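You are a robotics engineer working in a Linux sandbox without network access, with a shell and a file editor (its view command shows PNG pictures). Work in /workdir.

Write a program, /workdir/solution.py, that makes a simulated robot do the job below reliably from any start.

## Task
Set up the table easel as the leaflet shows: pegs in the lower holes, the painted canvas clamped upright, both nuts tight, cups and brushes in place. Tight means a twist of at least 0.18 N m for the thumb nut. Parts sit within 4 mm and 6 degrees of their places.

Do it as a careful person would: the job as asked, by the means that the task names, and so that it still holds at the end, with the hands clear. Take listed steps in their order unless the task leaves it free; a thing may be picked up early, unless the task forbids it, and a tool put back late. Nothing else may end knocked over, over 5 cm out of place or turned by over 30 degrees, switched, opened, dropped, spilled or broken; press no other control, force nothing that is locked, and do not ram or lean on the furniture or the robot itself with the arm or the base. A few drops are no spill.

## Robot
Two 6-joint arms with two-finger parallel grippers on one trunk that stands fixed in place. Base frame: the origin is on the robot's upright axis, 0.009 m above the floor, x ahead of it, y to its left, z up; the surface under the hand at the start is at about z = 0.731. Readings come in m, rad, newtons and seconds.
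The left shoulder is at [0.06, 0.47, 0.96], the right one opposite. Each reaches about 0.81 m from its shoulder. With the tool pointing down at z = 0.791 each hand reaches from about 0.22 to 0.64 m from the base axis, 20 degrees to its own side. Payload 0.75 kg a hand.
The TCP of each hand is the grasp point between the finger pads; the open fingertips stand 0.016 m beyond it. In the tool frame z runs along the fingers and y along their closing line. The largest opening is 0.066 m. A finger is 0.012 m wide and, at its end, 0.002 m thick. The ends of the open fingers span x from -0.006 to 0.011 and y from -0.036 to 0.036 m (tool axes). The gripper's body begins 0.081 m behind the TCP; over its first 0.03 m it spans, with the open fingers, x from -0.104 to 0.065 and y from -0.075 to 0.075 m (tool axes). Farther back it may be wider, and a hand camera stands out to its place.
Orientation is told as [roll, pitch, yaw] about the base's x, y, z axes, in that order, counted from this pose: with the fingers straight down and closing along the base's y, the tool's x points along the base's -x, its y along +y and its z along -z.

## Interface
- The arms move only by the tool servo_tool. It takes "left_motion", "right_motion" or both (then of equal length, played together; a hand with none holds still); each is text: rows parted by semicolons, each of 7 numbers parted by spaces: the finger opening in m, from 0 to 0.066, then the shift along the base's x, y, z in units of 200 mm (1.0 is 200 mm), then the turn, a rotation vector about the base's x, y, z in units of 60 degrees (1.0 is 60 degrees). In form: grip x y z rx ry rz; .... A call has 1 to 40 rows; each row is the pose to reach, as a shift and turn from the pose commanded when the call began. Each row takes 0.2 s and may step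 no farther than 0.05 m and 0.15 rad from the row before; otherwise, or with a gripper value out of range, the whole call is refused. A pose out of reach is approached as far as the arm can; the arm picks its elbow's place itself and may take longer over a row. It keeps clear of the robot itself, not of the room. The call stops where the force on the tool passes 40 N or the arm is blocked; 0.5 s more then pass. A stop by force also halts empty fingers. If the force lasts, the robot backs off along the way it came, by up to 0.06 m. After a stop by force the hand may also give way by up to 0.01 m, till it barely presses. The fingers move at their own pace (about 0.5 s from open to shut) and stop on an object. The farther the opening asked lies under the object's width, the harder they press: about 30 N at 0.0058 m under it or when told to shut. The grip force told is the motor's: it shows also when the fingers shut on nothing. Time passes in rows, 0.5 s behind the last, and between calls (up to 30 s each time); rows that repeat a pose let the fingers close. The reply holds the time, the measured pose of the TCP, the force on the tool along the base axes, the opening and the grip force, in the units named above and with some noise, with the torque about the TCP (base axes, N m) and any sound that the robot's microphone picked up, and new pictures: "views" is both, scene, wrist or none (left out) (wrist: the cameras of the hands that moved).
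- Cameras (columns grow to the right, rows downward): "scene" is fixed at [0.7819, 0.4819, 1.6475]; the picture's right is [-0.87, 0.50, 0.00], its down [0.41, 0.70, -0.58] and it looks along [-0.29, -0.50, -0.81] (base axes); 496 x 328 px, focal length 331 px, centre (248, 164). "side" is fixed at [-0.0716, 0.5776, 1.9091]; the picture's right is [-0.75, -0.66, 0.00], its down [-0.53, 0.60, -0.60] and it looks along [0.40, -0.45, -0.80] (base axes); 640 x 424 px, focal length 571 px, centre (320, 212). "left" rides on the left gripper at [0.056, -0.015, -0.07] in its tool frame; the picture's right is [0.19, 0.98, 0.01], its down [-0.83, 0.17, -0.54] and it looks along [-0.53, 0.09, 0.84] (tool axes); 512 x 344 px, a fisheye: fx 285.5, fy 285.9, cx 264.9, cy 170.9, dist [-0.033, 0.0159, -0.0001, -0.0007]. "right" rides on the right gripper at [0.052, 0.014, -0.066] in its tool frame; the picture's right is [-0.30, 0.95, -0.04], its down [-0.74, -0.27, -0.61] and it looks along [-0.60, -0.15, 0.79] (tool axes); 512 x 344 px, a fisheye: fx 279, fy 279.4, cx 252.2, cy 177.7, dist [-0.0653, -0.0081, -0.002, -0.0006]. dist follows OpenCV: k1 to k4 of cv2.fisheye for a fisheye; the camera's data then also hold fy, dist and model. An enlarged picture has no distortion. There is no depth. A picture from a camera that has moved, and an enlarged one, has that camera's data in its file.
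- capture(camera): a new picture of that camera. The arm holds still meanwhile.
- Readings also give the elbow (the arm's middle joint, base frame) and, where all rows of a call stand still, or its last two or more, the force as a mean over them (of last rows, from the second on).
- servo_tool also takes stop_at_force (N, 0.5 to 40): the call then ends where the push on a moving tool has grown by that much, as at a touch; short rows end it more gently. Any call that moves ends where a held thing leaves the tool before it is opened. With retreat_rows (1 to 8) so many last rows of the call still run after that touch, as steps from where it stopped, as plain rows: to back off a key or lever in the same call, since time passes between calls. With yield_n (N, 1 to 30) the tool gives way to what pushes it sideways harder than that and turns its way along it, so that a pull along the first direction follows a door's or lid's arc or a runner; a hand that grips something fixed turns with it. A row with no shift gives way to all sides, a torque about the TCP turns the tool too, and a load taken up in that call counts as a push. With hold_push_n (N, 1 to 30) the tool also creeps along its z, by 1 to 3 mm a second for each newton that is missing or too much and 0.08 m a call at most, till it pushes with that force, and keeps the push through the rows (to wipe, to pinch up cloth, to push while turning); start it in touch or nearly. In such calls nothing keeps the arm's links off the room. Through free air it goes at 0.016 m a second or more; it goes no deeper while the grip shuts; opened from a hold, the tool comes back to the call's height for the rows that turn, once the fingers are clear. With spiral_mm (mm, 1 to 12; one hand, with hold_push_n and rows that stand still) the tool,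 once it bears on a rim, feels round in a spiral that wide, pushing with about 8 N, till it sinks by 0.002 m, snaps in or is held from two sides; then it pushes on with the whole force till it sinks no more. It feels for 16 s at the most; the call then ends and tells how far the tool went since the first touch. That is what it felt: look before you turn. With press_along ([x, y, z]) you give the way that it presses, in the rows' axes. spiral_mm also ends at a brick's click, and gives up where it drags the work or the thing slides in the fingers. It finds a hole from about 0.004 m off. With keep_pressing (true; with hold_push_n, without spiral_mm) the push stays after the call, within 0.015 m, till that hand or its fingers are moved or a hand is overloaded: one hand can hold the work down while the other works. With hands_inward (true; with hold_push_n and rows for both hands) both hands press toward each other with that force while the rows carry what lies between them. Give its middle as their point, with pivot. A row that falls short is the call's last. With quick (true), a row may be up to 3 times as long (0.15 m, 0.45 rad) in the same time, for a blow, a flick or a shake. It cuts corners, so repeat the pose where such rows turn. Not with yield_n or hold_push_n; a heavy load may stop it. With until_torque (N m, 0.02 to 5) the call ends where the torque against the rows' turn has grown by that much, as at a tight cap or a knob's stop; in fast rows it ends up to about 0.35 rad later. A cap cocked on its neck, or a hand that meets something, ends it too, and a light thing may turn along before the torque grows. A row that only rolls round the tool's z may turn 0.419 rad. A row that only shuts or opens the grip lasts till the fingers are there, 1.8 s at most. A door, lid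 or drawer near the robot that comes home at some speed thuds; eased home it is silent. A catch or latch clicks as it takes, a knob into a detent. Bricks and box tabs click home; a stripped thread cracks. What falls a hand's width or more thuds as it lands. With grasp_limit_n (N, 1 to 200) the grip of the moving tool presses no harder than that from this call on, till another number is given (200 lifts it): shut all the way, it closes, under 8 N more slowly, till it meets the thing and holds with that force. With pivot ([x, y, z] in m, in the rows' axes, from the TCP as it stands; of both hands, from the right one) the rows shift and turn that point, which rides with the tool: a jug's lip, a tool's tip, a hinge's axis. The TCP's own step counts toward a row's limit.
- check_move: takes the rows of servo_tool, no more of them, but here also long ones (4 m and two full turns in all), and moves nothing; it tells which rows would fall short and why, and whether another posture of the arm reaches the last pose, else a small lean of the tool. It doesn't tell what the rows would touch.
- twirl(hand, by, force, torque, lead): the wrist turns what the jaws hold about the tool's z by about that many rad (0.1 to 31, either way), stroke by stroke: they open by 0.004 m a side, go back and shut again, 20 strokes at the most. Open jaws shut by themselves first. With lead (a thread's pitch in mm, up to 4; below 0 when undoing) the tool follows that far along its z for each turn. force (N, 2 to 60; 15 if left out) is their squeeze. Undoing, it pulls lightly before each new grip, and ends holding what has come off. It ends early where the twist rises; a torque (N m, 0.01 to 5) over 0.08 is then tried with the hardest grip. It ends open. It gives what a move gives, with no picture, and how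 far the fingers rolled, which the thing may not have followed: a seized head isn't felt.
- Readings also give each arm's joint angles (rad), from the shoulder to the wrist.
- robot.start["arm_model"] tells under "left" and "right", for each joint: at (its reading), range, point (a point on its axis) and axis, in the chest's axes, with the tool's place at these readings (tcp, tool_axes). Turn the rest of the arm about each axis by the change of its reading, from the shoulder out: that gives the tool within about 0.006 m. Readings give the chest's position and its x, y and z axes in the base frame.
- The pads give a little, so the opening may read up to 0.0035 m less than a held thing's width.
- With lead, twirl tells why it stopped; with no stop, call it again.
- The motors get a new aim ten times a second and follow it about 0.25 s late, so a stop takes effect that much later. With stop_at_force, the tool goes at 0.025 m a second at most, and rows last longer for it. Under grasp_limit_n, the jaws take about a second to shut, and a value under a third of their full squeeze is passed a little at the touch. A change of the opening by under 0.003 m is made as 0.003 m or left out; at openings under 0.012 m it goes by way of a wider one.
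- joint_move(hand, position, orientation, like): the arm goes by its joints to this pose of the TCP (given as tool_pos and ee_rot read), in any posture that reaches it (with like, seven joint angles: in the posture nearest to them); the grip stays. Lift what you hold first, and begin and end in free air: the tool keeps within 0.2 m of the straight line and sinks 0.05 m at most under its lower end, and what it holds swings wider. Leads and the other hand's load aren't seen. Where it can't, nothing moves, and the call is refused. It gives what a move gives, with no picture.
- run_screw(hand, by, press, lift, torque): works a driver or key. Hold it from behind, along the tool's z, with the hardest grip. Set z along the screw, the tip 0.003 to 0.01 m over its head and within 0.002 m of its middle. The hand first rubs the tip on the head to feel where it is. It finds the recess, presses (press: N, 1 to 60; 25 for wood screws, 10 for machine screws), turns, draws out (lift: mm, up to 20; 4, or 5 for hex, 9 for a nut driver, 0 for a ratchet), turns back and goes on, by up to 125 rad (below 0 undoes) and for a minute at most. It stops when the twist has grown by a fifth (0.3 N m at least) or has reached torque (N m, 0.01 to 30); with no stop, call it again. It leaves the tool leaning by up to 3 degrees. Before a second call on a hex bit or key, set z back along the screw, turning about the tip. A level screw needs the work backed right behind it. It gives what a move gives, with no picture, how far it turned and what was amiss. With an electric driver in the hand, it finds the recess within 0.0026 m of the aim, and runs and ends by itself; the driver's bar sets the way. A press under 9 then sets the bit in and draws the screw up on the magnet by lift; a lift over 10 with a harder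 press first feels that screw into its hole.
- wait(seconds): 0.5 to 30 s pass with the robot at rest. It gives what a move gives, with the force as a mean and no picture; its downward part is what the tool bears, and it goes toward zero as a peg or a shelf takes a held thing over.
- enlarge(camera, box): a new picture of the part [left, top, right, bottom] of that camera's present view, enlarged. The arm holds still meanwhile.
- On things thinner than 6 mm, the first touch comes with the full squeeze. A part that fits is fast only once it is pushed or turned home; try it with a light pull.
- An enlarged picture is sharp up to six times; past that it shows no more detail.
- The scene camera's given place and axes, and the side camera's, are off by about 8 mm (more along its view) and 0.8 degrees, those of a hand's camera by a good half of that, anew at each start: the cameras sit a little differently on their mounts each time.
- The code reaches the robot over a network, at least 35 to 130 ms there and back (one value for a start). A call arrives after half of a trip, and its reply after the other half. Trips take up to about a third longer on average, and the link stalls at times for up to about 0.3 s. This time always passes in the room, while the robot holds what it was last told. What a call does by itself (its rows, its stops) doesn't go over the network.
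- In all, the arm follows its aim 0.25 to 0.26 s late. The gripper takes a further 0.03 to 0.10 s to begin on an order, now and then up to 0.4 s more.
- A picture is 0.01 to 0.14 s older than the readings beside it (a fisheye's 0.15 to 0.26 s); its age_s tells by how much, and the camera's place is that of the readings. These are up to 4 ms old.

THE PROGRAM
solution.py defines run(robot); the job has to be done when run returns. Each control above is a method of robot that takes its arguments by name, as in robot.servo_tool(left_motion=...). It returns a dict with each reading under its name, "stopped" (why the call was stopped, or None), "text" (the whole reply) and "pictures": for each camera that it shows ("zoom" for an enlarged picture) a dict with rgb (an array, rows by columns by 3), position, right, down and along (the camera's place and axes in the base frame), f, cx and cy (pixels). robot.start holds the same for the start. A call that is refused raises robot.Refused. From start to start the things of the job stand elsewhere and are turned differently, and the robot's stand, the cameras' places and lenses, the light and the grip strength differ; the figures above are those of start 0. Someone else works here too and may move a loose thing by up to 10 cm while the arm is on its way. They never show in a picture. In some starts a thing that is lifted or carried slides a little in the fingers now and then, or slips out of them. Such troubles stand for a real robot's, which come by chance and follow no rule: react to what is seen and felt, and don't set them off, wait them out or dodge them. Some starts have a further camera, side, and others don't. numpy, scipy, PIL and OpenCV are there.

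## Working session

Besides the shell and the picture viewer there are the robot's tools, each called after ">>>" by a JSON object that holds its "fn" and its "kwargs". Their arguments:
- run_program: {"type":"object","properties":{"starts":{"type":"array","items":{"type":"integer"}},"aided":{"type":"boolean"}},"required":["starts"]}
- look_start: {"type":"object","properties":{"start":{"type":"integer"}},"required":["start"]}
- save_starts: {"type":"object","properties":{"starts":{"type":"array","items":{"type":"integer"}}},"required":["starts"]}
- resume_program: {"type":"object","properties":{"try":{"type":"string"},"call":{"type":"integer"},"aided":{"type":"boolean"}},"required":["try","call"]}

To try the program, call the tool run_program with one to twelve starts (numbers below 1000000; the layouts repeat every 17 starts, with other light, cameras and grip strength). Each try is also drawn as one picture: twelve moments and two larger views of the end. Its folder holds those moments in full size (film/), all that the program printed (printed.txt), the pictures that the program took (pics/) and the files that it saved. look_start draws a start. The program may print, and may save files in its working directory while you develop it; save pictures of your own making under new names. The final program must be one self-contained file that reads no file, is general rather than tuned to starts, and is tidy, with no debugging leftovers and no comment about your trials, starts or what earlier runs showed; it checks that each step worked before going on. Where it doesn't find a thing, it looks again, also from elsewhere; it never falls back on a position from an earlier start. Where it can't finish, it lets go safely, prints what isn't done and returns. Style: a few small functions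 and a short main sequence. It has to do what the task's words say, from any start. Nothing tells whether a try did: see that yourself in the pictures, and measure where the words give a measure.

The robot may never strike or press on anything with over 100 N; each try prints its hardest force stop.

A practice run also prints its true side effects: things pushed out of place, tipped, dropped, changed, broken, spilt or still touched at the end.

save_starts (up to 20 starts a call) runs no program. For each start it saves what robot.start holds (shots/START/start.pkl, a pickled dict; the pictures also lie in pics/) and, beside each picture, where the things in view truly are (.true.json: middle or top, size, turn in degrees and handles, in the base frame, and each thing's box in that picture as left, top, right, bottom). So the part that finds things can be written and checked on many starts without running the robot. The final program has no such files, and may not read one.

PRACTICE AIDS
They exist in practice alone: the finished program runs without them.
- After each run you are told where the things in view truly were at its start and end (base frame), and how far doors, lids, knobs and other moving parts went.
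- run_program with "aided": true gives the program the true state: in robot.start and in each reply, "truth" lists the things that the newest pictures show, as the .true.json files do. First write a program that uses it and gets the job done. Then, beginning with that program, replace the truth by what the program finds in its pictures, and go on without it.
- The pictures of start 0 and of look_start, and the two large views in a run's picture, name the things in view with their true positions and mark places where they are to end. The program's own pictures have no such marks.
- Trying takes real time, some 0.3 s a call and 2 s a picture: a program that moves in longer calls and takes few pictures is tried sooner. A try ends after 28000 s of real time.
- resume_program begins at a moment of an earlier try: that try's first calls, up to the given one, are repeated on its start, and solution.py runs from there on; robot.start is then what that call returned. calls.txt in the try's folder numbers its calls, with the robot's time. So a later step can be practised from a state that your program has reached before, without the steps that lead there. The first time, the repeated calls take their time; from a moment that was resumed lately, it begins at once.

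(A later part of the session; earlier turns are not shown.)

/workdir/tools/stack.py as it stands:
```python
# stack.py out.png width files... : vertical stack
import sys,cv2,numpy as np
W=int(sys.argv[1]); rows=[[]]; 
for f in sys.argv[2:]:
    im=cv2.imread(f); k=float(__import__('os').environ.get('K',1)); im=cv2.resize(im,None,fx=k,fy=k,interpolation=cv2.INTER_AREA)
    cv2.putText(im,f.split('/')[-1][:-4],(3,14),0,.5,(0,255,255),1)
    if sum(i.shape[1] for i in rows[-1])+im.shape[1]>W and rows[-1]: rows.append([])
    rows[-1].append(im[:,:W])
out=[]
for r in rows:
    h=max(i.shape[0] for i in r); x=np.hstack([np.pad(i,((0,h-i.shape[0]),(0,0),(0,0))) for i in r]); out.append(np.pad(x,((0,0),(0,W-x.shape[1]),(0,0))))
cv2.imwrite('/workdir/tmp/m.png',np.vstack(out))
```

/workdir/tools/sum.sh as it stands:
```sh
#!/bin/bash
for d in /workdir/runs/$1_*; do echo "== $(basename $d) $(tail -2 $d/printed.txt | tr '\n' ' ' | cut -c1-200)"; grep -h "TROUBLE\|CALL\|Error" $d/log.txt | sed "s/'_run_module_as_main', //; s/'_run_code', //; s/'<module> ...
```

```bash
cd /workdir; ls runs | tail -20; ls runs/059_start74 | grep -v '^v\|^fit' | head -50; grep -n "Stopped\|PEGS" runs/059_start74/log.txt | tail -20
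```

```text
053_start53
053_start54
053_start55
053_start57
053_start59
053_start61
053_start64
054_start54
055_start54
056_start54
057_start54
058_start54
059_start69
059_start73
059_start74
059_start75
059_start77
059_start79
059_start80
059_start82
calls.txt
film
film.png
log.txt
pics
printed.txt
reg012.pkl
reg015.pkl
reg040.pkl
reg044.pkl
solution.py
state_end.pkl
state_n10.pkl
state_n9.pkl
state_s0.pkl
state_s1.pkl
state_s10.pkl
state_s11.pkl
state_s12.pkl
state_s13.pkl
state_s14.pkl
state_s15.pkl
state_s2.pkl
state_s3.pkl
state_s4.pkl
state_s5.pkl
state_s6.pkl
state_s7.pkl
state_s8.pkl
state_s9.pkl
133:PEGS after ledge peg [-60,-8,59]/83 peg [60,-9,59]/83 led [0,-10,76]/7 can [-207,-197,-8]/0 cla [335,-22,-18]/0 [578 t1036 cpu224]
148:PEGS after canvas peg [-60,-8,59]/83 peg [60,-9,58]/83 led [0,-9,76]/7 can [1,-13,130]/12 cla [335,-22,-18]/0 [629 t1112 cpu228]
163:PEGS after clamp peg [-60,-8,59]/84 led [0,-9,76]/7 can [1,-13,130]/12 cla [0,-5,184]/15 [691 t1198 cpu231]
178:PEGS after head rail led [0,-9,76]/7 can [1,-13,130]/12 cla [0,-5,184]/14 [752 t1283 cpu234]
204:PEGS stroke 1 0.12 led [0,-10,76]/4 can [2,-15,130]/11 cla [1,-6,184]/12 [851 t1442 cpu248]
206:PEGS stroke 9 0.12 led [0,-10,77]/4 can [3,-15,131]/12 cla [1,-6,185]/12 [887 t1568 cpu249]
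212:PEGS stroke 17 0.5 led [0,-10,76]/5 can [1,-16,130]/13 cla [-1,-7,184]/13 [925 t1668 cpu249]
219:PEGS after nut led [0,-10,76]/6 can [1,-15,129]/13 cla [0,-6,184]/13 [949 t1694 cpu250]
239:PEGS stroke 1 0.12 peg [59,-9,58]/84 led [0,-10,76]/5 can [2,-15,130]/13 cla [1,-6,184]/13 [1034 t1826 cpu259]
241:PEGS stroke 9 0.12 peg [60,-9,58]/84 led [0,-9,76]/6 can [1,-14,129]/13 cla [1,-5,183]/13 [1070 t1922 cpu260]
243:PEGS stroke 17 0.12 peg [-60,-8,59]/84 peg [59,-9,58]/84 led [0,-9,76]/6 can [1,-14,129]/13 cla [-1,-5,184]/13 [1106 t2023 cpu260]
257:PEGS after nut peg [-60,-9,58]/84 peg [60,-9,59]/84 led [1,-10,76]/6 can [2,-15,129]/13 cla [0,-5,183]/13 [1149 t2108 cpu262]
336:PEGS after blue brush peg [-60,-9,58]/84 peg [60,-9,58]/84 led [1,-10,76]/6 can [2,-15,129]/13 cla [0,-5,183]/13 [1490 t2656 cpu295]
356:PEGS end blu [127,43,53]/0 cro [0,0,44]/10 cup [-121,38,11]/0 cup [-121,-30,-1]/0 bas [0,4,9]/0 upr [-59,0,119]/10 upr [60,1,119]/10 gre [126,-2,40]/0 hea [1,2,220]/10 can [2,-15,129]/13 led [1,-10,76]/6 peg [-60,-9,58]/84 peg [60,-9,58]/84 nut [60,1,233]/10 cla [0,-5,183]/13 yel [126,-46,27]/0 [1538 t2734 cpu304]
```

```bash
cd /workdir; sed -n 196,260p runs/059_start74/log.txt | cut -c1-220; sed -n 336,360p runs/059_start74/log.txt | cut -c1-220
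```

```text
    register [0. 0. 0.]~[1.9 1.9] [-0.2 -0.4  0. ]~[1.2 1.2]
    42 misplacement nut moved [-1.6  1.6  0.7 -0.4 -0.3  0.8] sup 0.83 144 0.87
  MISPLACED nut [1.2 1.8 1. ] tilt 0.5
STATE n9 call 829 time 1398.3
  touch left [0.39 0.64 0.66] [-0.1 -0.3  0.6] [-3.1  2.2  0.6] [836 t1422 cpu248]
    42 come nut moved [-0.8  1.5 -0.4 -0.4  0.2  0.2] sup 0.84 78 0.9
  helper [ 1.3  0.9 -3.2] [-0.7 -0.3  4.3]
    stroke 1 right 165 (165.0, 6) 0.12  165 [ 1.7  0.2 -1.2] T 0.04 F [ 1. -1. -1.] 0.0259 [846 t1441 cpu248]
PEGS stroke 1 0.12 led [0,-10,76]/4 can [2,-15,130]/11 cla [1,-6,184]/12 [851 t1442 cpu248]
    stroke 7 right 165 (165.0, 6) 0.12  165 [2.  0.8 0.3] T 0.01 F [ 4. -3.  2.] 0.0259 [874 t1536 cpu249]
PEGS stroke 9 0.12 led [0,-10,77]/4 can [3,-15,131]/12 cla [1,-6,185]/12 [887 t1568 cpu249]
    stroke 13 right 165 (165.0, 6) 0.12  165 [ 1.2  0.6 -1.8] T 0.05 F [ 2. -0. -2.] 0.0259 [902 t1628 cpu249]
    stroke 14 right 165 (165.0, 6) 0.12 STOP 18 [ 0.1 -0.1 -0.3] T -0.12 F [ 1. -0. -0.] 0.0256 [906 t1638 cpu249]
    stroke 15 right 165 (100.5, 2) 0.12 STOP 82 [-0.3 -1.1 -0. ] T 0.03 F [-0. -0.  1.] 0.0256 [911 t1647 cpu249]
    stroke 16 right 165 (100.5, 2) 0.5  97 [-1.4 -1.1 -0. ] T 0.47 F [ 2. -0. -3.] 0.0256 [916 t1657 cpu249]
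    stroke 17 right 165 (100.5, 2) 0.5  98 [ 1.1 -0.7 -0.7] T 0.42 F [ 2. -2.  0.] 0.0256 [920 t1666 cpu249]
PEGS stroke 17 0.5 led [0,-10,76]/5 can [1,-16,130]/13 cla [-1,-7,184]/13 [925 t1668 cpu249]
    stroke 18 right 165 (100.5, 2) 0.27 STOP 66 [ 0.2 -0.6  0.1] T 0.06 F [-1.  0. -2.] 0.0256 [928 t1672 cpu249]
  helper [ 3.1  1.8 -2. ] [ 0.8 -1.   1.1]
    42 find_base base moved [-0.3  0.6  0.  -0.   0.  -0.2] sup 0.93 281 0.95
    register [0. 0. 0.]~[1.9 1.9] [0. 0. 0.]~[1.9 1.9]
    43 misplacement nut moved [-1.5 -0.5 -0.6 -0.9 -0.8  2.5] sup 0.88 149 0.91
  MISPLACED nut [-0.2  2.  -5.9] tilt 1.0
PEGS after nut led [0,-10,76]/6 can [1,-15,129]/13 cla [0,-6,184]/13 [949 t1694 cpu250]
STATE s10 call 949 time 1693.6
STEP 10 nut [949 t1694 cpu250]
    43 examine nut moved [ 0.6 -0.3  0.8 -0.2 -0.1 -0.3] sup 0.92 136 0.95
  plan [955 t1704 cpu251] nut 0.74 right pad [ 0.  0. 10.] z [ 0.41  0.   -0.91] y [0. 1. 0.] seat
    43 take nut moved [-0.5 -0.5  0.6 -0.1 -0.1  0. ] sup 0.85 83 0.91
  plan [971 t1724 cpu251] nut 0.19 right pad [ 0.  0. 10.] z [ 0.41  0.   -0.91] y [0. 1. 0.] seat
    43 find_base base moved [ 1.6 -0.9 -0.   0.  -0.   0.2] sup 0.71 517 0.76
    44 update_hold nut moved [-0.5 -0.1  0.5 -0.   0.   0. ] sup 0.89 136 0.93
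    register [ 1.3 -0.1  0.3]~[0.7 0.9] [ 0.2 -0.7  0.4]~[1.2 1.2] [ 0.4 -0.8 -0.7]~[0.6 0.8]
    45 line_up nut moved [ 1.1 -0.7 -0.5  0.  -0.   0. ] sup 0.86 137 0.9
    sink [0. 0.] 0 [ 0.4 -0.   8.2] -> [ 1.3  0.1 -0.9] [-0.2 -0.4  0. ] F [-1.  1.  6.] w 25.6 30.9 [997 t1773 cpu254]
    register [0. 0. 0.]~[1.9 1.9] [0. 0. 0.]~[1.9 1.9]
    46 misplacement nut moved [-0.5  2.3  0.   1.3 -0.1 -7.5] sup 0.88 166 0.9
  MISPLACED nut [2.2 1.  0.2] tilt 0.1
STATE n10 call 1006 time 1784.6
  touch right [-0.36  0.55  0.76] [-1.3 -0.9 -1.3] [-1.1  0.3  0.5] [1013 t1800 cpu259]
    46 come nut moved [-2.8  1.5 -1.1  1.2 -0.4 -7.2] sup 0.88 78 0.94
  helper [ 1.1 -0.9 -1.3] [3.  2.3 1.1]
    stroke 1 left 120 (120.0, 6) 0.12  120 [-0.2  1.7 -3. ] T 0.02 F [2. 3. 0.] 0.0259 [1029 t1825 cpu259]
PEGS stroke 1 0.12 peg [59,-9,58]/84 led [0,-10,76]/5 can [2,-15,130]/13 cla [1,-6,184]/13 [1034 t1826 cpu259]
    stroke 7 left 120 (120.0, 6) 0.12  120 [-0.1  0.  -1.8] T 0.06 F [5. 6. 1.] 0.0256 [1057 t1896 cpu260]
PEGS stroke 9 0.12 peg [60,-9,58]/84 led [0,-9,76]/6 can [1,-14,129]/13 cla [1,-5,183]/13 [1070 t1922 cpu260]
    stroke 13 left 120 (120.0, 6) 0.12  120 [-0.2 -1.6 -1.7] T 0.04 F [4. 5. 1.] 0.0256 [1085 t1971 cpu260]
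PEGS stroke 17 0.12 peg [-60,-8,59]/84 peg [59,-9,58]/84 led [0,-9,76]/6 can [1,-14,129]/13 cla [-1,-5,184]/13 [1106 t2023 cpu260]
    stroke 18 left 120 (120.0, 6) 0.12 STOP 117 [-0.7 -1.7 -1.2] T -0.11 F [-1. -0.  1.] 0.0256 [1109 t2036 cpu260]
    stroke 19 left 120 (78.0, 2) 0.12 STOP 45 [-0.6  0.2 -0.7] T -0.05 F [-1. -1. -0.] 0.0259 [1114 t2043 cpu260]
    stroke 20 left 120 (78.0, 2) 0.5  76 [-0.6 -0.3 -0.5] T 0.34 F [3. 4. 1.] 0.0256 [1119 t2053 cpu260]
    stroke 21 left 120 (78.0, 2) 0.5  77 [-2.  -1.8 -0.5] T 0.18 F [1. 4. 1.] 0.0252 [1123 t2064 cpu260]
    stroke 22 left 120 (78.0, 2) 0.27  78 [-5.7 -6.5 -0.4] T 0.1 F [-1.  1.  1.] 0.0212 [1127 t2075 cpu260]
CALL 1131 servo_tool ['stopped in row 12 (left hand): the held thing left the tool; the commanded pose is now the measured one']
    stroke 23 left 120 (78.0, 2) 0.27 STOP 63 [-6.  -5.4  6.6] T -0.01 F [-2. -3.  1.] 0.0 [1131 t2083 cpu260]
  helper [ 1.8 -1.9 -1.4] [-1.4  0.8 -0.1]
    47 find_base base moved [-0.9  0.6  0.  -0.   0.  -0.3] sup 0.34 235 0.3
    47 find_base base moved [ 0.2 -0.   0.   0.  -0.  -0.3] sup 0.86 278 0.87
    register [0.2 0.6 0.3]~[1.  1.1] [0. 0. 0.]~[1.9 1.9]
    48 misplacement nut moved [-9.9  7.3 -1.  -1.1 -0.4  0.5] sup 0.91 158 0.94
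  MISPLACED nut [-2.4  1.9 -6.2] tilt 0.7
PEGS after nut peg [-60,-9,58]/84 peg [60,-9,59]/84 led [1,-10,76]/6 can [2,-15,129]/13 cla [0,-5,183]/13 [1149 t2108 cpu262]
STATE s11 call 1149 time 2107.8
STEP 11 cup [1149 t2108 cpu262]
    48 examine cup moved [-2.3  0.6  2.2  0.9  3.7  0.7] sup 0.93 113 0.98
PEGS after blue brush peg [-60,-9,58]/84 peg [60,-9,58]/84 led [1,-10,76]/6 can [2,-15,129]/13 cla [0,-5,183]/13 [1490 t2656 cpu295]
    register [ 0.5 -0.3  0.1]~[0.6 1.5] [-0.1 -0.1 -0. ]~[1.  1.7]
    66 misplacement peg moved [ 0.3 -0.8 -0.8  0.4  0.3 -0.5] sup 0.6 12 0.82
    66 find_base base moved [-0.3  1.3  0.   0.  -0.   0.1] sup 0.81 320 0.8
    register [ 0.4 -0.1  0.2]~[1.8 1.4] [ 0.1  0.2 -0. ]~[1.5 0.8]
    67 misplacement peg moved [ 2.9 -3.5  0.8  0.8  1.2 -1.1] sup 0.76 30 0.89
  MISPLACED peg [-2.4  0.1  3.9] tilt 1.8
    67 find_base base moved [-0.1 -1.2 -0.   0.  -0.  -0.1] sup 0.89 331 0.91
    register [ 0.2 -0.1  0.1]~[1.8 1.6] [ 0.1 -0.1  0.2]~[0.4 0.6]
    68 misplacement peg moved [ -2.4 -14.4  -1.    4.4   6.4  -0.1] sup 0.62 31 0.76
    68 find_base base moved [ 0.1  0.8 -0.   0.  -0.   0. ] sup 0.9 69 0.81
    register [0.3 0.  0.1]~[1.1 1.8] [ 0.8 -0.5  0.4]~[1.4 1. ]
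    69 misplacement peg moved [ -0.1   0.6 -16.7 -14.9  -1.5  -9.6] sup 0.51 12 0.76
    69 find_base base moved [-0.2 -0.6 -0.   0.  -0.  -0.1] sup 0.83 269 0.88
    register [ 0.4 -0.2  0.2]~[1.7 1.6] [0. 0. 0.]~[1.9 1.9]
    70 misplacement peg moved [ -2.6 -14.3  -2.5   2.9   3.6   1.9] sup 0.6 32 0.69
  MISPLACED peg [-14.4  -2.8   1.4] tilt 4.6
    70 find_base base moved [ 0.2  0.3 -0.  -0.  -0.   0.1] sup 0.92 166 0.91
  TROUBLE [1536 t2730 cpu304] ('the peg does not sit right',) ['_run_module_as_main', '_run_code', '<module>', 'run', 'go_over', 'confirm']
STATE end call 1536 time 2729.9
PEGS end blu [127,43,53]/0 cro [0,0,44]/10 cup [-121,38,11]/0 cup [-121,-30,-1]/0 bas [0,4,9]/0 upr [-59,0,119]/10 upr [60,1,119]/10 gre [126,-2,40]/0 hea [1,2,220]/10 can [2,-15,129]/13 led [1,-10,76]/6 peg [-60,-9,58]/
```

```bash
cd /workdir; for d in runs/059_*; do echo == $d; grep "^    stroke" $d/log.txt | grep -v " 0.12 " | cut -c5-170; done
```

```text
== runs/059_start69
stroke 23 right 105 (70.5, 2) 0.5  70 [-0.2 -0.  -0.7] T 0.07 F [ 4. -3. -1.] 0.0257 [1059 t1940 cpu288]
stroke 24 right 105 (70.5, 2) 0.5  70 [-0.4 -0.  -0.1] T 0.05 F [ 2. -1. -0.] 0.0257 [1063 t1950 cpu288]
stroke 25 right 105 (70.5, 2) 0.27 STOP 49 [-0.3 -0.1 -0.4] T -0.0 F [ 1.  0. -2.] 0.0255 [1067 t1958 cpu288]
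stroke 20 right 120 (78.0, 2) 0.5  77 [ 0.2 -0.4  1.7] T 0.15 F [ 4. -3. -0.] 0.026 [1292 t2451 cpu345]
stroke 21 right 120 (78.0, 2) 0.5  77 [ 0.1 -0.7  1.2] T 0.17 F [ 1. -2.  1.] 0.026 [1296 t2460 cpu345]
stroke 22 right 120 (78.0, 2) 0.27  77 [-0.8 -1.   0.4] T 0.21 F [ 3. -2. -1.] 0.026 [1300 t2471 cpu345]
stroke 23 right 120 (78.0, 2) 0.27  76 [-0.1 -0.7 -0.4] T 0.24 F [ 2. -3. -1.] 0.026 [1304 t2483 cpu345]
stroke 24 right 120 (78.0, 2) 0.27 STOP 70 [ 0.6 -1.4  0.6] T -0.0 F [ 3. -3. -5.] 0.0255 [1308 t2492 cpu345]
== runs/059_start73
stroke 23 left 105 (70.5, 2) 0.5  70 [0.4 0.4 0.5] T 0.2 F [-3. -3. -0.] 0.0254 [1129 t1971 cpu334]
stroke 24 left 105 (70.5, 2) 0.5  70 [ 0.1  0.2 -0.3] T 0.16 F [-3. -5. -1.] 0.0255 [1133 t1982 cpu334]
stroke 25 left 105 (70.5, 2) 0.27  70 [ 0.7 -0.2  1.4] T 0.11 F [-1. -2. -0.] 0.0254 [1137 t1992 cpu334]
stroke 26 left 105 (70.5, 2) 0.27 STOP 50 [-1.  -0.6  0.4] T 0.02 F [ 0. -0.  2.] 0.0256 [1142 t2001 cpu334]
stroke 16 right 165 (100.5, 2) 0.5  98 [ 0.6 -1.   0.4] T 0.3 F [ 2. -2. -0.] 0.0254 [1309 t2370 cpu345]
stroke 17 right 165 (100.5, 2) 0.5  99 [-4.1  4.3  1. ] T 0.25 F [ 7. -4.  7.] 0.025 [1313 t2380 cpu345]
stroke 18 right 165 (100.5, 2) 0.27 STOP 77 [ 0.5 -1.6 -0.7] T -0.08 F [-2.  3.  4.] 0.0255 [1318 t2389 cpu345]
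== runs/059_start74
stroke 16 right 165 (100.5, 2) 0.5  97 [-1.4 -1.1 -0. ] T 0.47 F [ 2. -0. -3.] 0.0256 [916 t1657 cpu249]
stroke 17 right 165 (100.5, 2) 0.5  98 [ 1.1 -0.7 -0.7] T 0.42 F [ 2. -2.  0.] 0.0256 [920 t1666 cpu249]
stroke 18 right 165 (100.5, 2) 0.27 STOP 66 [ 0.2 -0.6  0.1] T 0.06 F [-1.  0. -2.] 0.0256 [928 t1672 cpu249]
stroke 20 left 120 (78.0, 2) 0.5  76 [-0.6 -0.3 -0.5] T 0.34 F [3. 4. 1.] 0.0256 [1119 t2053 cpu260]
stroke 21 left 120 (78.0, 2) 0.5  77 [-2.  -1.8 -0.5] T 0.18 F [1. 4. 1.] 0.0252 [1123 t2064 cpu260]
stroke 22 left 120 (78.0, 2) 0.27  78 [-5.7 -6.5 -0.4] T 0.1 F [-1.  1.  1.] 0.0212 [1127 t2075 cpu260]
stroke 23 left 120 (78.0, 2) 0.27 STOP 63 [-6.  -5.4  6.6] T -0.01 F [-2. -3.  1.] 0.0 [1131 t2083 cpu260]
== runs/059_start75
stroke 19 left 135 (85.5, 2) 0.5  85 [0.1 0.5 0.4] T 0.18 F [-2. -3. -0.] 0.0256 [936 t1658 cpu206]
stroke 20 left 135 (85.5, 2) 0.5  84 [-0.1  0.2 -0.7] T 0.21 F [-4. -4. -0.] 0.0259 [940 t1668 cpu206]
stroke 21 right 120 (78.0, 2) 0.5  76 [ 1.  -1.4 -0.2] T 0.27 F [ 1. -2. -1.] 0.0259 [1129 t2075 cpu218]
stroke 22 right 120 (78.0, 2) 0.5  76 [ 0.7 -1.4 -0.8] T 0.22 F [0. 0. 1.] 0.0259 [1133 t2086 cpu218]
stroke 23 right 120 (78.0, 2) 0.27 STOP 44 [ 0.5 -2.6 -0.3] T -0.15 F [ 2. -2. -3.] 0.0259 [1137 t2091 cpu218]
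== runs/059_start77
stroke 16 left 165 (100.5, 2) 0.5  98 [-0.2  0.7  0.2] T 0.4 F [-4. -3. -1.] 0.0255 [846 t1563 cpu185]
stroke 17 left 165 (100.5, 2) 0.5  99 [0.4 1.1 1. ] T 0.26 F [-3. -3. -0.] 0.0255 [850 t1572 cpu185]
stroke 18 left 165 (100.5, 2) 0.27 STOP 72 [-0.2  0.   0.1] T 0.07 F [1. 0. 1.] 0.0255 [855 t1579 cpu185]
stroke 23 right 105 (70.5, 2) 0.5  70 [ 0.7 -0.6 -0.2] T 0.21 F [ 3. -2. -0.] 0.0258 [1049 t1967 cpu196]
stroke 24 right 105 (70.5, 2) 0.5  70 [ 0.3 -0.6 -0.5] T 0.23 F [ 2. -2. -1.] 0.0258 [1053 t1978 cpu196]
stroke 25 right 105 (70.5, 2) 0.27 STOP 56 [ 0.2 -0.6 -0.1] T 0.01 F [-1.  1. -0.] 0.0255 [1057 t1987 cpu196]
== runs/059_start79
stroke 27 left 90 (63.0, 2) 0.5  61 [-0.4  0.4  0.1] T 0.27 F [-1. -1.  6.] 0.0253 [980 t1700 cpu190]
stroke 28 left 90 (63.0, 2) 0.5  62 [ 0.2  0.2 -0.1] T 0.25 F [-2. -3. -0.] 0.0253 [984 t1710 cpu190]
stroke 29 left 90 (63.0, 2) 0.27 STOP 35 [-0.5  0.5  0.1] T 0.11 F [ 0. -1.  4.] 0.0253 [988 t1716 cpu190]
stroke 17 right 150 (93.0, 2) 0.5  91 [ 1.1 -0.9  0.8] T 0.3 F [1. 0. 0.] 0.0259 [1156 t2089 cpu200]
stroke 18 right 150 (93.0, 2) 0.5  91 [ 1.6 -1.   0.4] T 0.43 F [ 5. -4.  0.] 0.0256 [1161 t2100 cpu200]
stroke 19 right 150 (93.0, 2) 0.27 STOP 58 [-0.3 -0.9  1. ] T -0.14 F [ 1. -1. -2.] 0.0253 [1165 t2105 cpu200]
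== runs/059_start80
stroke 16 right 165 (100.5, 2) 0.5  98 [-0.6  0.2 -0.8] T 0.46 F [ 2. -3. -1.] 0.0254 [908 t1671 cpu240]
stroke 17 right 165 (100.5, 2) 0.5  98 [-1.7 -0.   0.4] T 0.34 F [ 0. -2. -2.] 0.0254 [912 t1680 cpu240]
stroke 18 right 165 (100.5, 2) 0.27 STOP 69 [-0.4  0.9  0.5] T 0.08 F [-2.  1.  0.] 0.0254 [917 t1686 cpu240]
stroke 15 right 165 (100.5, 2) 0.5  98 [-2.1  0.2 -0. ] T 0.29 F [-1. -0. -3.] 0.0254 [1065 t2028 cpu252]
stroke 16 right 165 (100.5, 2) 0.5  100 [-1.3 -0.1 -0.3] T 0.05 F [ 2. -1. -2.] 0.0255 [1069 t2039 cpu252]
stroke 17 right 165 (100.5, 2) 0.27 STOP 80 [-1.7  0.3 -1.7] T -0.03 F [ 1. -1. -3.] 0.0255 [1073 t2047 cpu252]
== runs/059_start82
stroke 16 right 165 (100.5, 2) 0.5  100 [-0.6 -0.2 -0.5] T 0.09 F [ 0. -1.  3.] 0.0258 [844 t1498 cpu169]
stroke 18 right 165 (100.5, 2) 0.27  100 [-2.3 -0.8  0.7] T 0.07 F [ 3. -3.  0.] 0.0255 [856 t1518 cpu169]
stroke 19 right 165 (100.5, 2) 0.27 STOP 82 [ 0.4 -0.3 -0.5] T 0.02 F [ 0. -0.  4.] 0.0255 [860 t1526 cpu169]
stroke 16 right 165 (100.5, 2) 0.5  99 [-1.7  0.3 -0.5] T 0.23 F [ 4. -3. -1.] 0.0255 [1027 t1888 cpu182]
stroke 17 right 165 (100.5, 2) 0.5  99 [-2.2  0.2  0.3] T 0.19 F [ 3. -1. -3.] 0.0255 [1031 t1897 cpu182]
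stroke 18 right 165 (100.5, 2) 0.27 STOP 73 [0.6 1.2 0.3] T -0.02 F [ 2. -3.  5.] 0.0255 [1039 t1904 cpu182]
```

```bash
cd /workdir; for d in runs/059_*; do echo == $d; sed -n '/PEGS after blue/,$p' $d/log.txt | grep "MISPLACED\|touch\|TROUBLE\|misplacement \(led\|cla\|can\)" | grep -v peg | cut -c1-130; done
```

```text
== runs/059_start69
== runs/059_start73
== runs/059_start74
== runs/059_start75
    59 misplacement canvas moved [ 0.9  0.7  5.9  0.   0.9 -0.2] sup 0.82 83 0.7
  MISPLACED canvas [-0.7 -0.1  6. ] tilt 0.9
    60 misplacement canvas moved [ 0.3 -0.   0.1 -0.2  0.6 -0.7] sup 0.91 81 0.78
  MISPLACED canvas [-0.6  0.2  6.2] tilt 1.6
    61 misplacement canvas moved [-2.7  1.2 -5.6  0.   1.6 -1.2] sup 0.9 139 0.81
  MISPLACED canvas [-1.3 -1.6 -6. ] tilt 1.6
  TROUBLE [1505 t2732 cpu317] ('the canvas does not sit right',) ['_run_module_as_main', '_run_code', '<module>', 'run', 'go_over'
== runs/059_start77
    57 misplacement canvas moved [-0.8 -1.3  0.2 -0.8  1.7  0.4] sup 0.9 179 0.83
  MISPLACED canvas [ 1.1 -1.1  0. ] tilt 1.9
    58 misplacement canvas moved [-0.   0.6 -0.   0.3  0.8 -0.4] sup 0.93 101 0.81
  MISPLACED canvas [ 0.5 -1.   0. ] tilt 2.6
    59 misplacement ledge moved [ 0.4  0.6 -1.5  0.9 -3.4  0.3] sup 0.78 220 0.81
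  MISPLACED ledge [-0.5  0.8 -1.4] tilt 3.5
    60 misplacement clamp moved [ 0.8 -0.5 -2.5 -0.7  2.5  0.1] sup 0.79 300 0.81
  MISPLACED clamp [ 0.6  1.1 -2.4] tilt 2.6
== runs/059_start79
    66 misplacement canvas moved [ 1.  -2.7 -0.2 -0.4  1.  -0.9] sup 0.87 230 0.82
  MISPLACED canvas [ 2.7  0.9 -0. ] tilt 1.0
  touch right [ 0.15 -0.25  0.96] [ 1.4 -2.  -0.4] [-1.5 -1.6  1.2] [1623 t2829 cpu304]
    67 misplacement canvas moved [ 2.9  1.9 -0.6  0.  -0.4  0.5] sup 0.95 157 0.87
  MISPLACED canvas [ 0.9  3.9 -0. ] tilt 0.7
    68 misplacement canvas moved [-0.1 -0.6  0.   0.1 -0.1 -0.6] sup 0.93 161 0.85
  MISPLACED canvas [ 1.5  3.8 -0. ] tilt 0.5
    69 misplacement ledge moved [ 1.5  0.8 -1.1  0.   0.3 -0.1] sup 0.9 247 0.91
  MISPLACED ledge [-0.7  1.7 -0.8] tilt 0.3
    70 misplacement clamp moved [ 1.6  0.5  0.9 -0.2 -0.7 -0.2] sup 0.79 303 0.73
  MISPLACED clamp [-0.5  1.5  1.2] tilt 0.8
== runs/059_start80
== runs/059_start82
    56 misplacement clamp moved [-0.8  1.3  4.6  0.3 -1.1 -0.2] sup 0.67 107 0.58
  MISPLACED clamp [ 1.4 -0.1  4.7] tilt 1.1
    57 misplacement clamp moved [-1.3 -0.1 -0.6 -0.1 -0.9 -0.1] sup 0.74 104 0.77
  MISPLACED clamp [ 0.   1.4 -0.3] tilt 0.9
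    58 misplacement ledge moved [-0.1 -0.2 -2.2 -0.3  3.1 -0.1] sup 0.9 139 0.91
  MISPLACED ledge [-0.2  0.5 -2.1] tilt 3.1
    59 misplacement canvas moved [ 1.5  1.6  0.4  0.7 -2.1 -0.2] sup 0.92 89 0.79
  MISPLACED canvas [ 1.4 -1.7  0.1] tilt 2.2
    60 misplacement canvas moved [-0.1 -0.1 -0.  -0.  -0.1  0.6] sup 0.86 55 0.68
  MISPLACED canvas [ 1.3 -1.6  0.1] tilt 2.3
```

```bash
cd /workdir; tools/sum.sh 059 150 20
```

```text
== 059_start69 Stopped: the peg does not sit right. Not done: putting that right. fitted 16 [1800 t3235 cpu390] MB 691 
  TROUBLE [212 t414 cpu118] (the upright sticks,) [put_in, set_down, run]
  TROUBLE [261 t489 cpu122] (the upright is not where it should be,) [put_in, fetch, take, update]
  TROUBLE [272 t508 cpu123] (the upright is not where it should be,) [put_in, fetch, take, update]
  TROUBLE [283 t532 cpu126] (the upright is not where it should be,) [put_in, fetch, take, update]
  TROUBLE [531 t948 cpu157] (the ledge is not where it should be,) [put_in, fetch, take, update]
  TROUBLE [543 t966 cpu161] (the ledge has gone,) [put_in, fetch, locate]
CALL 1107 servo_tool [stopped in row 4 (right hand): the held thing left the tool; the commanded pose is now the measured one]
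  TROUBLE [1107 t2013 cpu291] (the right arm did not get through,) [put_in, set_down, line_up, go]
  TROUBLE [1496 t2778 cpu363] (the cup does not sit right,) [put_in, confirm]
  TROUBLE [1799 t3232 cpu389] (the peg does not sit right,) [go_over, confirm]
== 059_start73 Stopped: the peg has not stayed in its place. Not done: putting that right. fitted 15 [1756 t3147 cpu494] MB 671 
  TROUBLE [176 t366 cpu108] (the upright sticks,) [put_in, set_down, run]
CALL 296 servo_tool [stopped in row 4 (left hand): the held thing left the tool; the commanded pose is now the measured one]
  TROUBLE [297 t546 cpu120] (the cross rail has slipped from the fingers,) [put_in, fetch, take, check_hold]
  TROUBLE [608 t1040 cpu215] (the peg sticks,) [put_in, set_down, run]
  TROUBLE [658 t1123 cpu225] (the ledge is not where it should be,) [put_in, fetch, take, update]
  TROUBLE [670 t1142 cpu229] (the ledge has gone,) [put_in, fetch, locate]
CALL 1506 servo_tool [stopped in row 7 (right hand): the held thing left the tool; the commanded pose is now the measured one]
  TROUBLE [1506 t2745 cpu432] (the right arm did not get through,) [put_in, set_down, line_up, go]
  TROUBLE [1674 t3020 cpu483] (the blue brush is not where it should be,) [put_in, fetch, take, update]
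  TROUBLE [1754 t3142 cpu494] (the peg has not stayed in its place,) [go_over, confirm, misplacement]
== 059_start74 Stopped: the peg does not sit right. Not done: putting that right. fitted 16 [1537 t2734 cpu304] MB 885 
  TROUBLE [490 t869 cpu164] (the ledge has gone,) [put_in, fetch, locate]
CALL 1131 servo_tool [stopped in row 12 (left hand): the held thing left the tool; the commanded pose is now the measured one]
  TROUBLE [1536 t2730 cpu304] (the peg does not sit right,) [go_over, confirm]
== 059_start75 Stopped: the canvas does not sit right. Not done: putting that right. fitted 16 [1506 t2735 cpu317] MB 659 
  TROUBLE [179 t368 cpu103] (the upright sticks,) [put_in, set_down, run]
  TROUBLE [1505 t2732 cpu317] (the canvas does not sit right,) [go_over, confirm]
== 059_start77 Stopped: the peg has not stayed in its place. Not done: putting that right. fitted 15 [1469 t2706 cpu292] MB 618 
  TROUBLE [1468 t2702 cpu292] (the peg has not stayed in its place,) [go_over, confirm, misplacement]
== 059_start79 Stopped: the peg has not stayed in its place. Not done: putting that right. fitted 15 [1683 t2925 cpu313] MB 635 
  TROUBLE [215 t429 cpu121] (the upright is not where it should be,) [put_in, fetch, take, update]
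  TROUBLE [420 t726 cpu136] (the peg sticks,) [put_in, set_down, run]
  TROUBLE [1363 t2434 cpu276] (the cup sticks,) [put_in, set_down, run]
  TROUBLE [1682 t2921 cpu313] (the peg has not stayed in its place,) [go_over, confirm, misplacement]
== 059_start80 Stopped: the peg does not sit right. Not done: putting that right. fitted 16 [1591 t2849 cpu347] MB 712 
  TROUBLE [1157 t2165 cpu259] (the cup does not sit right,) [put_in, confirm]
  TROUBLE [1422 t2532 cpu276] (the yellow brush sticks,) [put_in, set_down, run]
  TROUBLE [1589 t2842 cpu347] (the peg does not sit right,) [go_over, confirm]
== 059_start82 fitted 16 [1427 t2517 cpu229] MB 812 
```

```bash
cd /workdir; sed -n '/^STEP 1 /,/^STEP 2 /p' runs/059_start69/log.txt | cut -c1-190; sed -n '/^STEP 11 /,/^STEP 13 /p' runs/059_start69/log.txt | cut -c1-190;  sed -n '/^STEP 11 /,/^STEP 12 /p' runs/059_start80/log.txt | cut -c1-190
```

```text
STEP 1 upright [248 t461 cpu120]
    5 examine upright moved [-0.7 -1.2  0.4 -0.1 -0.2  3.7] sup 0.86 877 0.76
  plan [257 t479 cpu121] upright 0.99 right pad [ 0. -7. 66.] z [ 0.   -0.87 -0.5 ] y [1. 0. 0.] seat
    6 take upright moved [ 0.4  0.1 -1.1 -0.3 -1.8  0. ] sup 0.29 308 0.57
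  TROUBLE [261 t489 cpu122] ('the upright is not where it should be',) ['run', 'install', 'put_in', 'fetch', 'take', 'update']
    6 examine upright moved [ 0.2  0.1 -0.7 -0.1  0.1  0.7] sup 0.82 579 0.74
  plan [268 t500 cpu122] upright 1.08 right pad [ 0.  7. 66.] z [ 0.    0.87 -0.5 ] y [-1. -0. -0.] seat
    7 take upright moved [-1.  -0.1 -0.4 -0.1 -0.3 -0. ] sup 0.46 310 0.63
  TROUBLE [272 t508 cpu123] ('the upright is not where it should be',) ['run', 'install', 'put_in', 'fetch', 'take', 'update']
    7 examine upright moved [ 0.  -0.1  0.6  0.  -0.1 -0.9] sup 0.79 593 0.73
  plan [279 t520 cpu123] upright 0.99 right pad [ 0.  7. 66.] z [ 0.    0.87 -0.5 ] y [-1. -0. -0.] seat
    8 take upright moved [-1.1 -0.  -0.8 -0.1 -0.2  0. ] sup 0.44 310 0.53
  TROUBLE [283 t532 cpu126] ('the upright is not where it should be',) ['run', 'install', 'put_in', 'fetch', 'take', 'update']
    8 examine upright moved [-0.   0.3 -0.6  0.   0.1  0.7] sup 0.84 607 0.75
  plan [290 t544 cpu126] upright 1.05 right pad [ 0.  7. 66.] z [ 0.    0.87 -0.5 ] y [-1. -0. -0.] seat
    9 take upright moved [-1.  -0.1 -0.2 -0.1 -0.3 -0. ] sup 0.6 309 0.61
  plan [302 t563 cpu128] upright 0.19 right pad [ 0.  7. 66.] z [ 0.    0.87 -0.5 ] y [-1. -0. -0.] seat
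    9 find_base base moved [ 0.3  0.7 -0.   0.   0.   0.1] sup 0.92 685 0.96
    10 update_hold upright moved [ 1.8  0.7 -1.6 -0.4 -2.2 -0.1] sup 0.68 305 0.71
    register [ 0.2 -0.4  0.2]~[0.3 0.4] [0.4 0.3 0.4]~[0.3 0.4] [0. 0. 0.]~[1.9 1.9]
    11 line_up upright moved [ 0.3 -0.1  0.3  0.   0.  -0. ] sup 0.65 253 0.74
    sink [0. 0.] 0 [-0.5 -0.2 37.5] -> [ 0.5  1.  32.4] [ 0.3 -0.2  0.1] F [ 1. -1.  5.] w 16.9 25.8 [325 t612 cpu133]
    sink [0.9 1.1] 0 [ 0.3  1.1 37.5] -> [ 0.   1.9 25.9] [ 0.6 -0.3  0.5] F [ 5. -7. 10.] w 16.9 26.0 [333 t620 cpu133]
    sink [0.9 1.1] 10 [ 0.   1.9 25.9] -> [ 0.1  2.2 25.9] [ 0.9 -0.4  0.6] F [ 2. -3. 18.] w 16.9 25.9 [334 t620 cpu133]
    sink [0.9 1.1] 22 [ 0.1  2.2 25.9] -> [ 3.6 -8.6 -5.6] [-2.1 -0.8  0.3] F [-3.  2. 12.] w 16.9 25.9 [335 t622 cpu133]
    register [0. 0. 0.]~[1.9 1.9] [1.8 1.1 0. ]~[0.9 1. ]
    12 misplacement upright moved [-3.2 -0.7  0.2  0.7  0.7  2.3] sup 0.75 546 0.75
  MISPLACED upright [ 1.2 -3.  -0.3] tilt 0.8
STATE s2 call 344 time 635.0
STEP 2 cross rail [344 t635 cpu137]
STEP 11 cup [1327 t2517 cpu346]
    57 examine cup moved [ 0.4  0.1  0.3  0.5 -0.1  0.2] sup 0.95 175 0.98
  plan [1333 t2526 cpu347] cup 1.12 right pad [ 2.  0. 25.] z [ 0.74  0.   -0.67] y [-0. -1. -0.] seat
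    57 take cup moved [ 0.6 -0.5  0.2 -0.4  0.1 -0. ] sup 0.89 65 0.97
  plan [1348 t2544 cpu347] cup 0.64 right pad [ 2.  0. 25.] z [ 0.74  0.   -0.67] y [-0. -1. -0.] seat
    57 find_base base moved [ 0.4  0.2 -0.   0.   0.   0. ] sup 0.84 394 0.9
    58 update_hold cup moved [-0.7  0.   0.4  0.  -1.8  0. ] sup 0.93 126 0.97
    register [ 0.6  0.  -0.2]~[0.3 0.6] [ 0.3 -0.  -0.2]~[0.4 0.6] [0. 0. 0.]~[1.9 1.9]
    59 line_up cup moved [ 0.1  0.8  0.   0.  -0.   0. ] sup 0.91 121 0.94
    sink [0. 0.] 0 [-0.5  0.1 15.3] -> [ 0.   1.5 -0.8] [ 0.2  0.1 -0. ] F [ 9. -4.  6.] w 34.1 15.5 [1376 t2599 cpu353]
    register [ 0.6  0.9 -0.2]~[0.3 0.4] [ 0.2  1.2 -0.4]~[0.3 0.4]
    60 misplacement cup moved [-0.5  0.7 -0.4  0.7  1.3  0.4] sup 0.92 87 0.97
  MISPLACED cup [-0.6 -0.6 -0.4] tilt 1.5
STATE s12 call 1385 time 2609.1
STEP 12 cup [1385 t2609 cpu354]
    60 examine cup moved [ 0.2 -0.3 -0.1 -0.1 -0.1  0.2] sup 0.94 190 0.98
  plan [1392 t2621 cpu356] cup 3.7 right pad [ 1.  0. 24.] z [ 0.41  0.   -0.91] y [-0. -1. -0.] ('stand', [0.0, -0.056, 0.02])
    60 take cup moved [-0.6  0.2  0.   0.2 -0.2  0. ] sup 0.91 80 0.98
  plan [1401 t2633 cpu357] cup 3.41 right pad [ 1.  0. 24.] z [ 0.41  0.   -0.91] y [-0. -1. -0.] ('stand', [0.0, -0.056, 0.02])
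    sink [0. 0.] 0 [ 0.9 -0.3  4.7] -> [ 0.5  0.6 -1.2] [ 0.1 -0.3 -0.1] F [ 0. -0.  5.] w 32.6 14.8 [1405 t2644 cpu357]
    60 examine cup moved [-0.3 -0.5 -0.7 -0.2 -0.   0.3] sup 0.93 100 0.97
  plan [1415 t2658 cpu358] cup 1.22 left pad [ 2.  0. 25.] z [ 0.59  0.   -0.81] y [-0. -1. -0.] seat
    60 take cup moved [-0.7  0.2  1.4  0.1  0.1 -0. ] sup 0.89 68 0.97
  plan [1432 t2683 cpu358] cup 0.62 left pad [ 2.  0. 25.] z [ 0.59  0.   -0.81] y [-0. -1. -0.] seat
    60 find_base base moved [-0.8 -1.   0.  -0.  -0.  -0.2] sup 0.8 82 0.85
    61 update_hold cup moved [ 0.8 -4.1  2.  -7.5 -1.3  0. ] sup 0.85 162 0.89
    register [-0.9 -0.7 -0.3]~[0.3 0.4] [ 0.  -0.3  0.5]~[0.3 0.5] [0. 0. 0.]~[1.9 1.9]
    62 line_up cup moved [ 0.  -0.7  0.1  0.   0.  -0. ] sup 0.85 166 0.88
    sink [0. 0.] 0 [-0.3 -1.5 15.6] -> [0.8 0.9 5.4] [ 0.3 -0.5 -0.2] F [-4. -8.  7.] w 33.9 15.5 [1473 t2747 cpu361]
    sink [0. 0.] 10 [0.8 0.9 5.4] -> [-2.8 -1.3 -5.5] [-0.4  0.2 -0. ] F [-2. -1. 15.] w 33.2 13.8 [1474 t2748 cpu361]
    register [-0.5 -1.   0. ]~[0.3 0.4] [0.  0.1 0.3]~[0.4 0.4]
    63 misplacement cup moved [-1.5  6.   2.  -1.7 -1.4  0.7] sup 0.79 102 0.87
  MISPLACED cup [-5.6 -2.5  2.1] tilt 2.1
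    63 find_base base moved [ 0.3  0.  -0.   0.   0.   0. ] sup 0.8 243 0.83
    register [ 0.6 -0.1  0.4]~[0.4 0.4] [ 0.2 -1.   0.6]~[0.3 0.4]
    64 misplacement cup moved [-1.1  6.   4.5 -2.4 -0.8  0.9] sup 0.85 126 0.92
  MISPLACED cup [-5.7 -2.1  4.5] tilt 2.5
    64 find_base base moved [ 0.6  1.4 -0.  -0.  -0.  -0.1] sup 0.87 344 0.89
  TROUBLE [1496 t2778 cpu363] ('the cup does not sit right',) ['_run_code', '<module>', 'run', 'install', 'put_in', 'confirm']
    64 examine cup moved [  1.1  -7.7   0.5 -12.5  -3.2  -1.9] sup 0.91 118 0.97
  plan [1502 t2787 cpu363] cup 1.45 left pad [ 2.  0. 25.] z [ 0.59  0.   -0.81] y [-0. -1. -0.] seat
    64 take cup moved [ 0.2  0.8  0.3 -0.   0.  -0. ] sup 0.8 33 0.94
  plan [1518 t2806 cpu363] cup 0.62 left pad [ 2.  0. 25.] z [ 0.59  0.   -0.81] y [-0. -1. -0.] seat
    64 find_base base moved [-0.1 -1.1  0.  -0.  -0.  -0.1] sup 0.76 324 0.83
    65 update_hold cup moved [ 0.5 -1.6  0.6 -1.8 -0.3  0. ] sup 0.95 166 0.98
    register [ 0.2  0.2 -0.4]~[0.3 0.4] [0.6 0.4 0.1]~[0.3 0.5] [0. 0. 0.]~[1.9 1.9]
    66 line_up cup moved [ 0.8 -0.3 -0.2  0.  -0.   0. ] sup 0.94 163 0.97
    sink [0. 0.] 0 [ 0.  -0.2 16.7] -> [ 1.4  0.4 -0.5] [-0.1 -0.5  0.2] F [-2. -1.  8.] w 32.8 14.8 [1552 t2863 cpu366]
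    register [ 1.  -1.3 -0.1]~[0.3 0.4] [ 0.3 -0.4  0.3]~[0.4 0.5]
    67 misplacement cup moved [ 0.3 -0.4 -0.6 -0.  -0.1 -0. ] sup 0.92 97 0.97
  MISPLACED cup [ 0.3  0.4 -0.6] tilt 0.1
STATE s13 call 1561 time 2873.8
STEP 13 yellow brush [1561 t2874 cpu367]
STEP 11 cup [1092 t2071 cpu254]
    40 examine cup moved [ 1.3  0.3 -0.4  0.3 -1.4  1.8] sup 0.89 152 0.93
  plan [1098 t2083 cpu255] cup 0.86 right pad [ 1.  0. 24.] z [ 0.21  0.   -0.98] y [0. 1. 0.] seat
    40 take cup moved [ 0.2 -0.4  1.   0.3  0.3  0. ] sup 0.85 61 0.92
  plan [1107 t2093 cpu256] cup 0.39 right pad [ 1.  0. 24.] z [ 0.21  0.   -0.98] y [0. 1. 0.] seat
    40 find_base base moved [-0.   0.2  0.  -0.   0.  -0.1] sup 0.9 361 0.85
    41 update_hold cup moved [-0.2  2.   2.1  6.2  0.8 -0. ] sup 0.94 116 0.98
    register [ 0.4 -0.1  0.3]~[0.3 0.5] [ 0.1  0.  -0.1]~[0.3 0.4] [0.2 0.3 0.4]~[0.4 0.6]
    42 line_up cup moved [ 0.3  0.2  0.3  0.  -0.  -0. ] sup 0.92 104 0.97
    sink [0. 0.] 0 [ 0.2  0.2 16.3] -> [-3.  -0.4  2.1] [-0.1  0.1 -0.1] F [-4.  7.  9.] w 33.3 13.7 [1135 t2134 cpu257]
    register [-0.2 -0.2  0.3]~[0.3 0.4] [ 0.2 -0.1 -0.2]~[0.3 0.4]
    43 misplacement cup moved [ 0.3 -4.4  3.8  1.1  0.6  1.9] sup 0.84 125 0.89
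  MISPLACED cup [-4.3  1.   3.8] tilt 1.2
    43 find_base base moved [ 0.3  0.4  0.  -0.   0.  -0. ] sup 0.88 387 0.9
    register [-0.1  0.8  0.1]~[0.3 0.4] [ 0.2  0.1 -0. ]~[0.3 0.3]
    44 misplacement cup moved [-0.9 -0.3  5.5 10.   1.2 24.8] sup 0.81 118 0.92
  MISPLACED cup [0.  0.9 5.5] tilt 10.0
    44 find_base base moved [-1.3  0.3  0.   0.  -0.   0.1] sup 0.92 364 0.92
  TROUBLE [1157 t2165 cpu259] ('the cup does not sit right',) ['_run_code', '<module>', 'run', 'install', 'put_in', 'confirm']
    44 examine cup moved [ 0.3  1.6  0.7  2.7 -0.1 -2.9] sup 0.91 109 0.97
  plan [1164 t2175 cpu260] cup 0.76 right pad [ 1.  0. 24.] z [ 0.41  0.   -0.91] y [-0. -1. -0.] seat
    44 take cup moved [-0.3 -0.2  0.3 -0.  -0.  -0. ] sup 0.83 40 0.95
  plan [1178 t2192 cpu260] cup 0.34 right pad [ 1.  0. 24.] z [ 0.41  0.   -0.91] y [-0. -1. -0.] seat
    44 find_base base moved [ 0.5 -0.8 -0.  -0.   0.  -0.1] sup 0.87 255 0.9
    45 update_hold cup moved [ 0.2 -0.9 -0.1  0.5 -0.1 -0. ] sup 0.91 145 0.94
    register [ 0.1 -0.2  0.2]~[0.3 0.5] [-0.4 -0.3  0.2]~[0.4 0.4] [0. 0. 0.]~[1.9 1.9]
    46 line_up cup moved [-0.1 -0.1  0.4  0.  -0.  -0. ] sup 0.93 137 0.97
    sink [0. 0.] 0 [-0.3  0.2 15.4] -> [ 0.9 -1.4 -1.4] [-0.2 -0.2 -0.1] F [-0.  2.  5.] w 33.0 13.7 [1209 t2232 cpu262]
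    register [-0.3  0.3 -0.1]~[0.3 0.3] [-0.4  0.4 -0. ]~[0.3 0.4]
    47 misplacement cup moved [-0.2  0.1 -0.6 -0.4  0.3 -3. ] sup 0.93 100 0.98
  MISPLACED cup [ 0.2  0.2 -0.6] tilt 0.5
STATE s12 call 1218 time 2242.9
STEP 12 cup [1218 t2243 cpu262]
```

```bash
cd /workdir; ls runs/059_start69 | grep "^v00"; ls runs/059_start79 | grep "^v00"; K=0.8 python tools/stack.py 1420 runs/059_start69/v00[6789]_take* runs/059_start79/v00*take*
```

```text
v001_update_hold_upright.jpg
v002_line_up_upright.jpg
v003_update_hold_upright.jpg
v004_line_up_upright.jpg
v005_misplacement_upright.jpg
v006_take_upright.jpg
v007_take_upright.jpg
v008_take_upright.jpg
v009_take_upright.jpg
v001_take_upright.jpg
v002_update_hold_upright.jpg
v003_line_up_upright.jpg
v004_misplacement_upright.jpg
v005_take_upright.jpg
v006_take_upright.jpg
v007_update_hold_upright.jpg
v008_line_up_upright.jpg
v009_misplacement_upright.jpg
```

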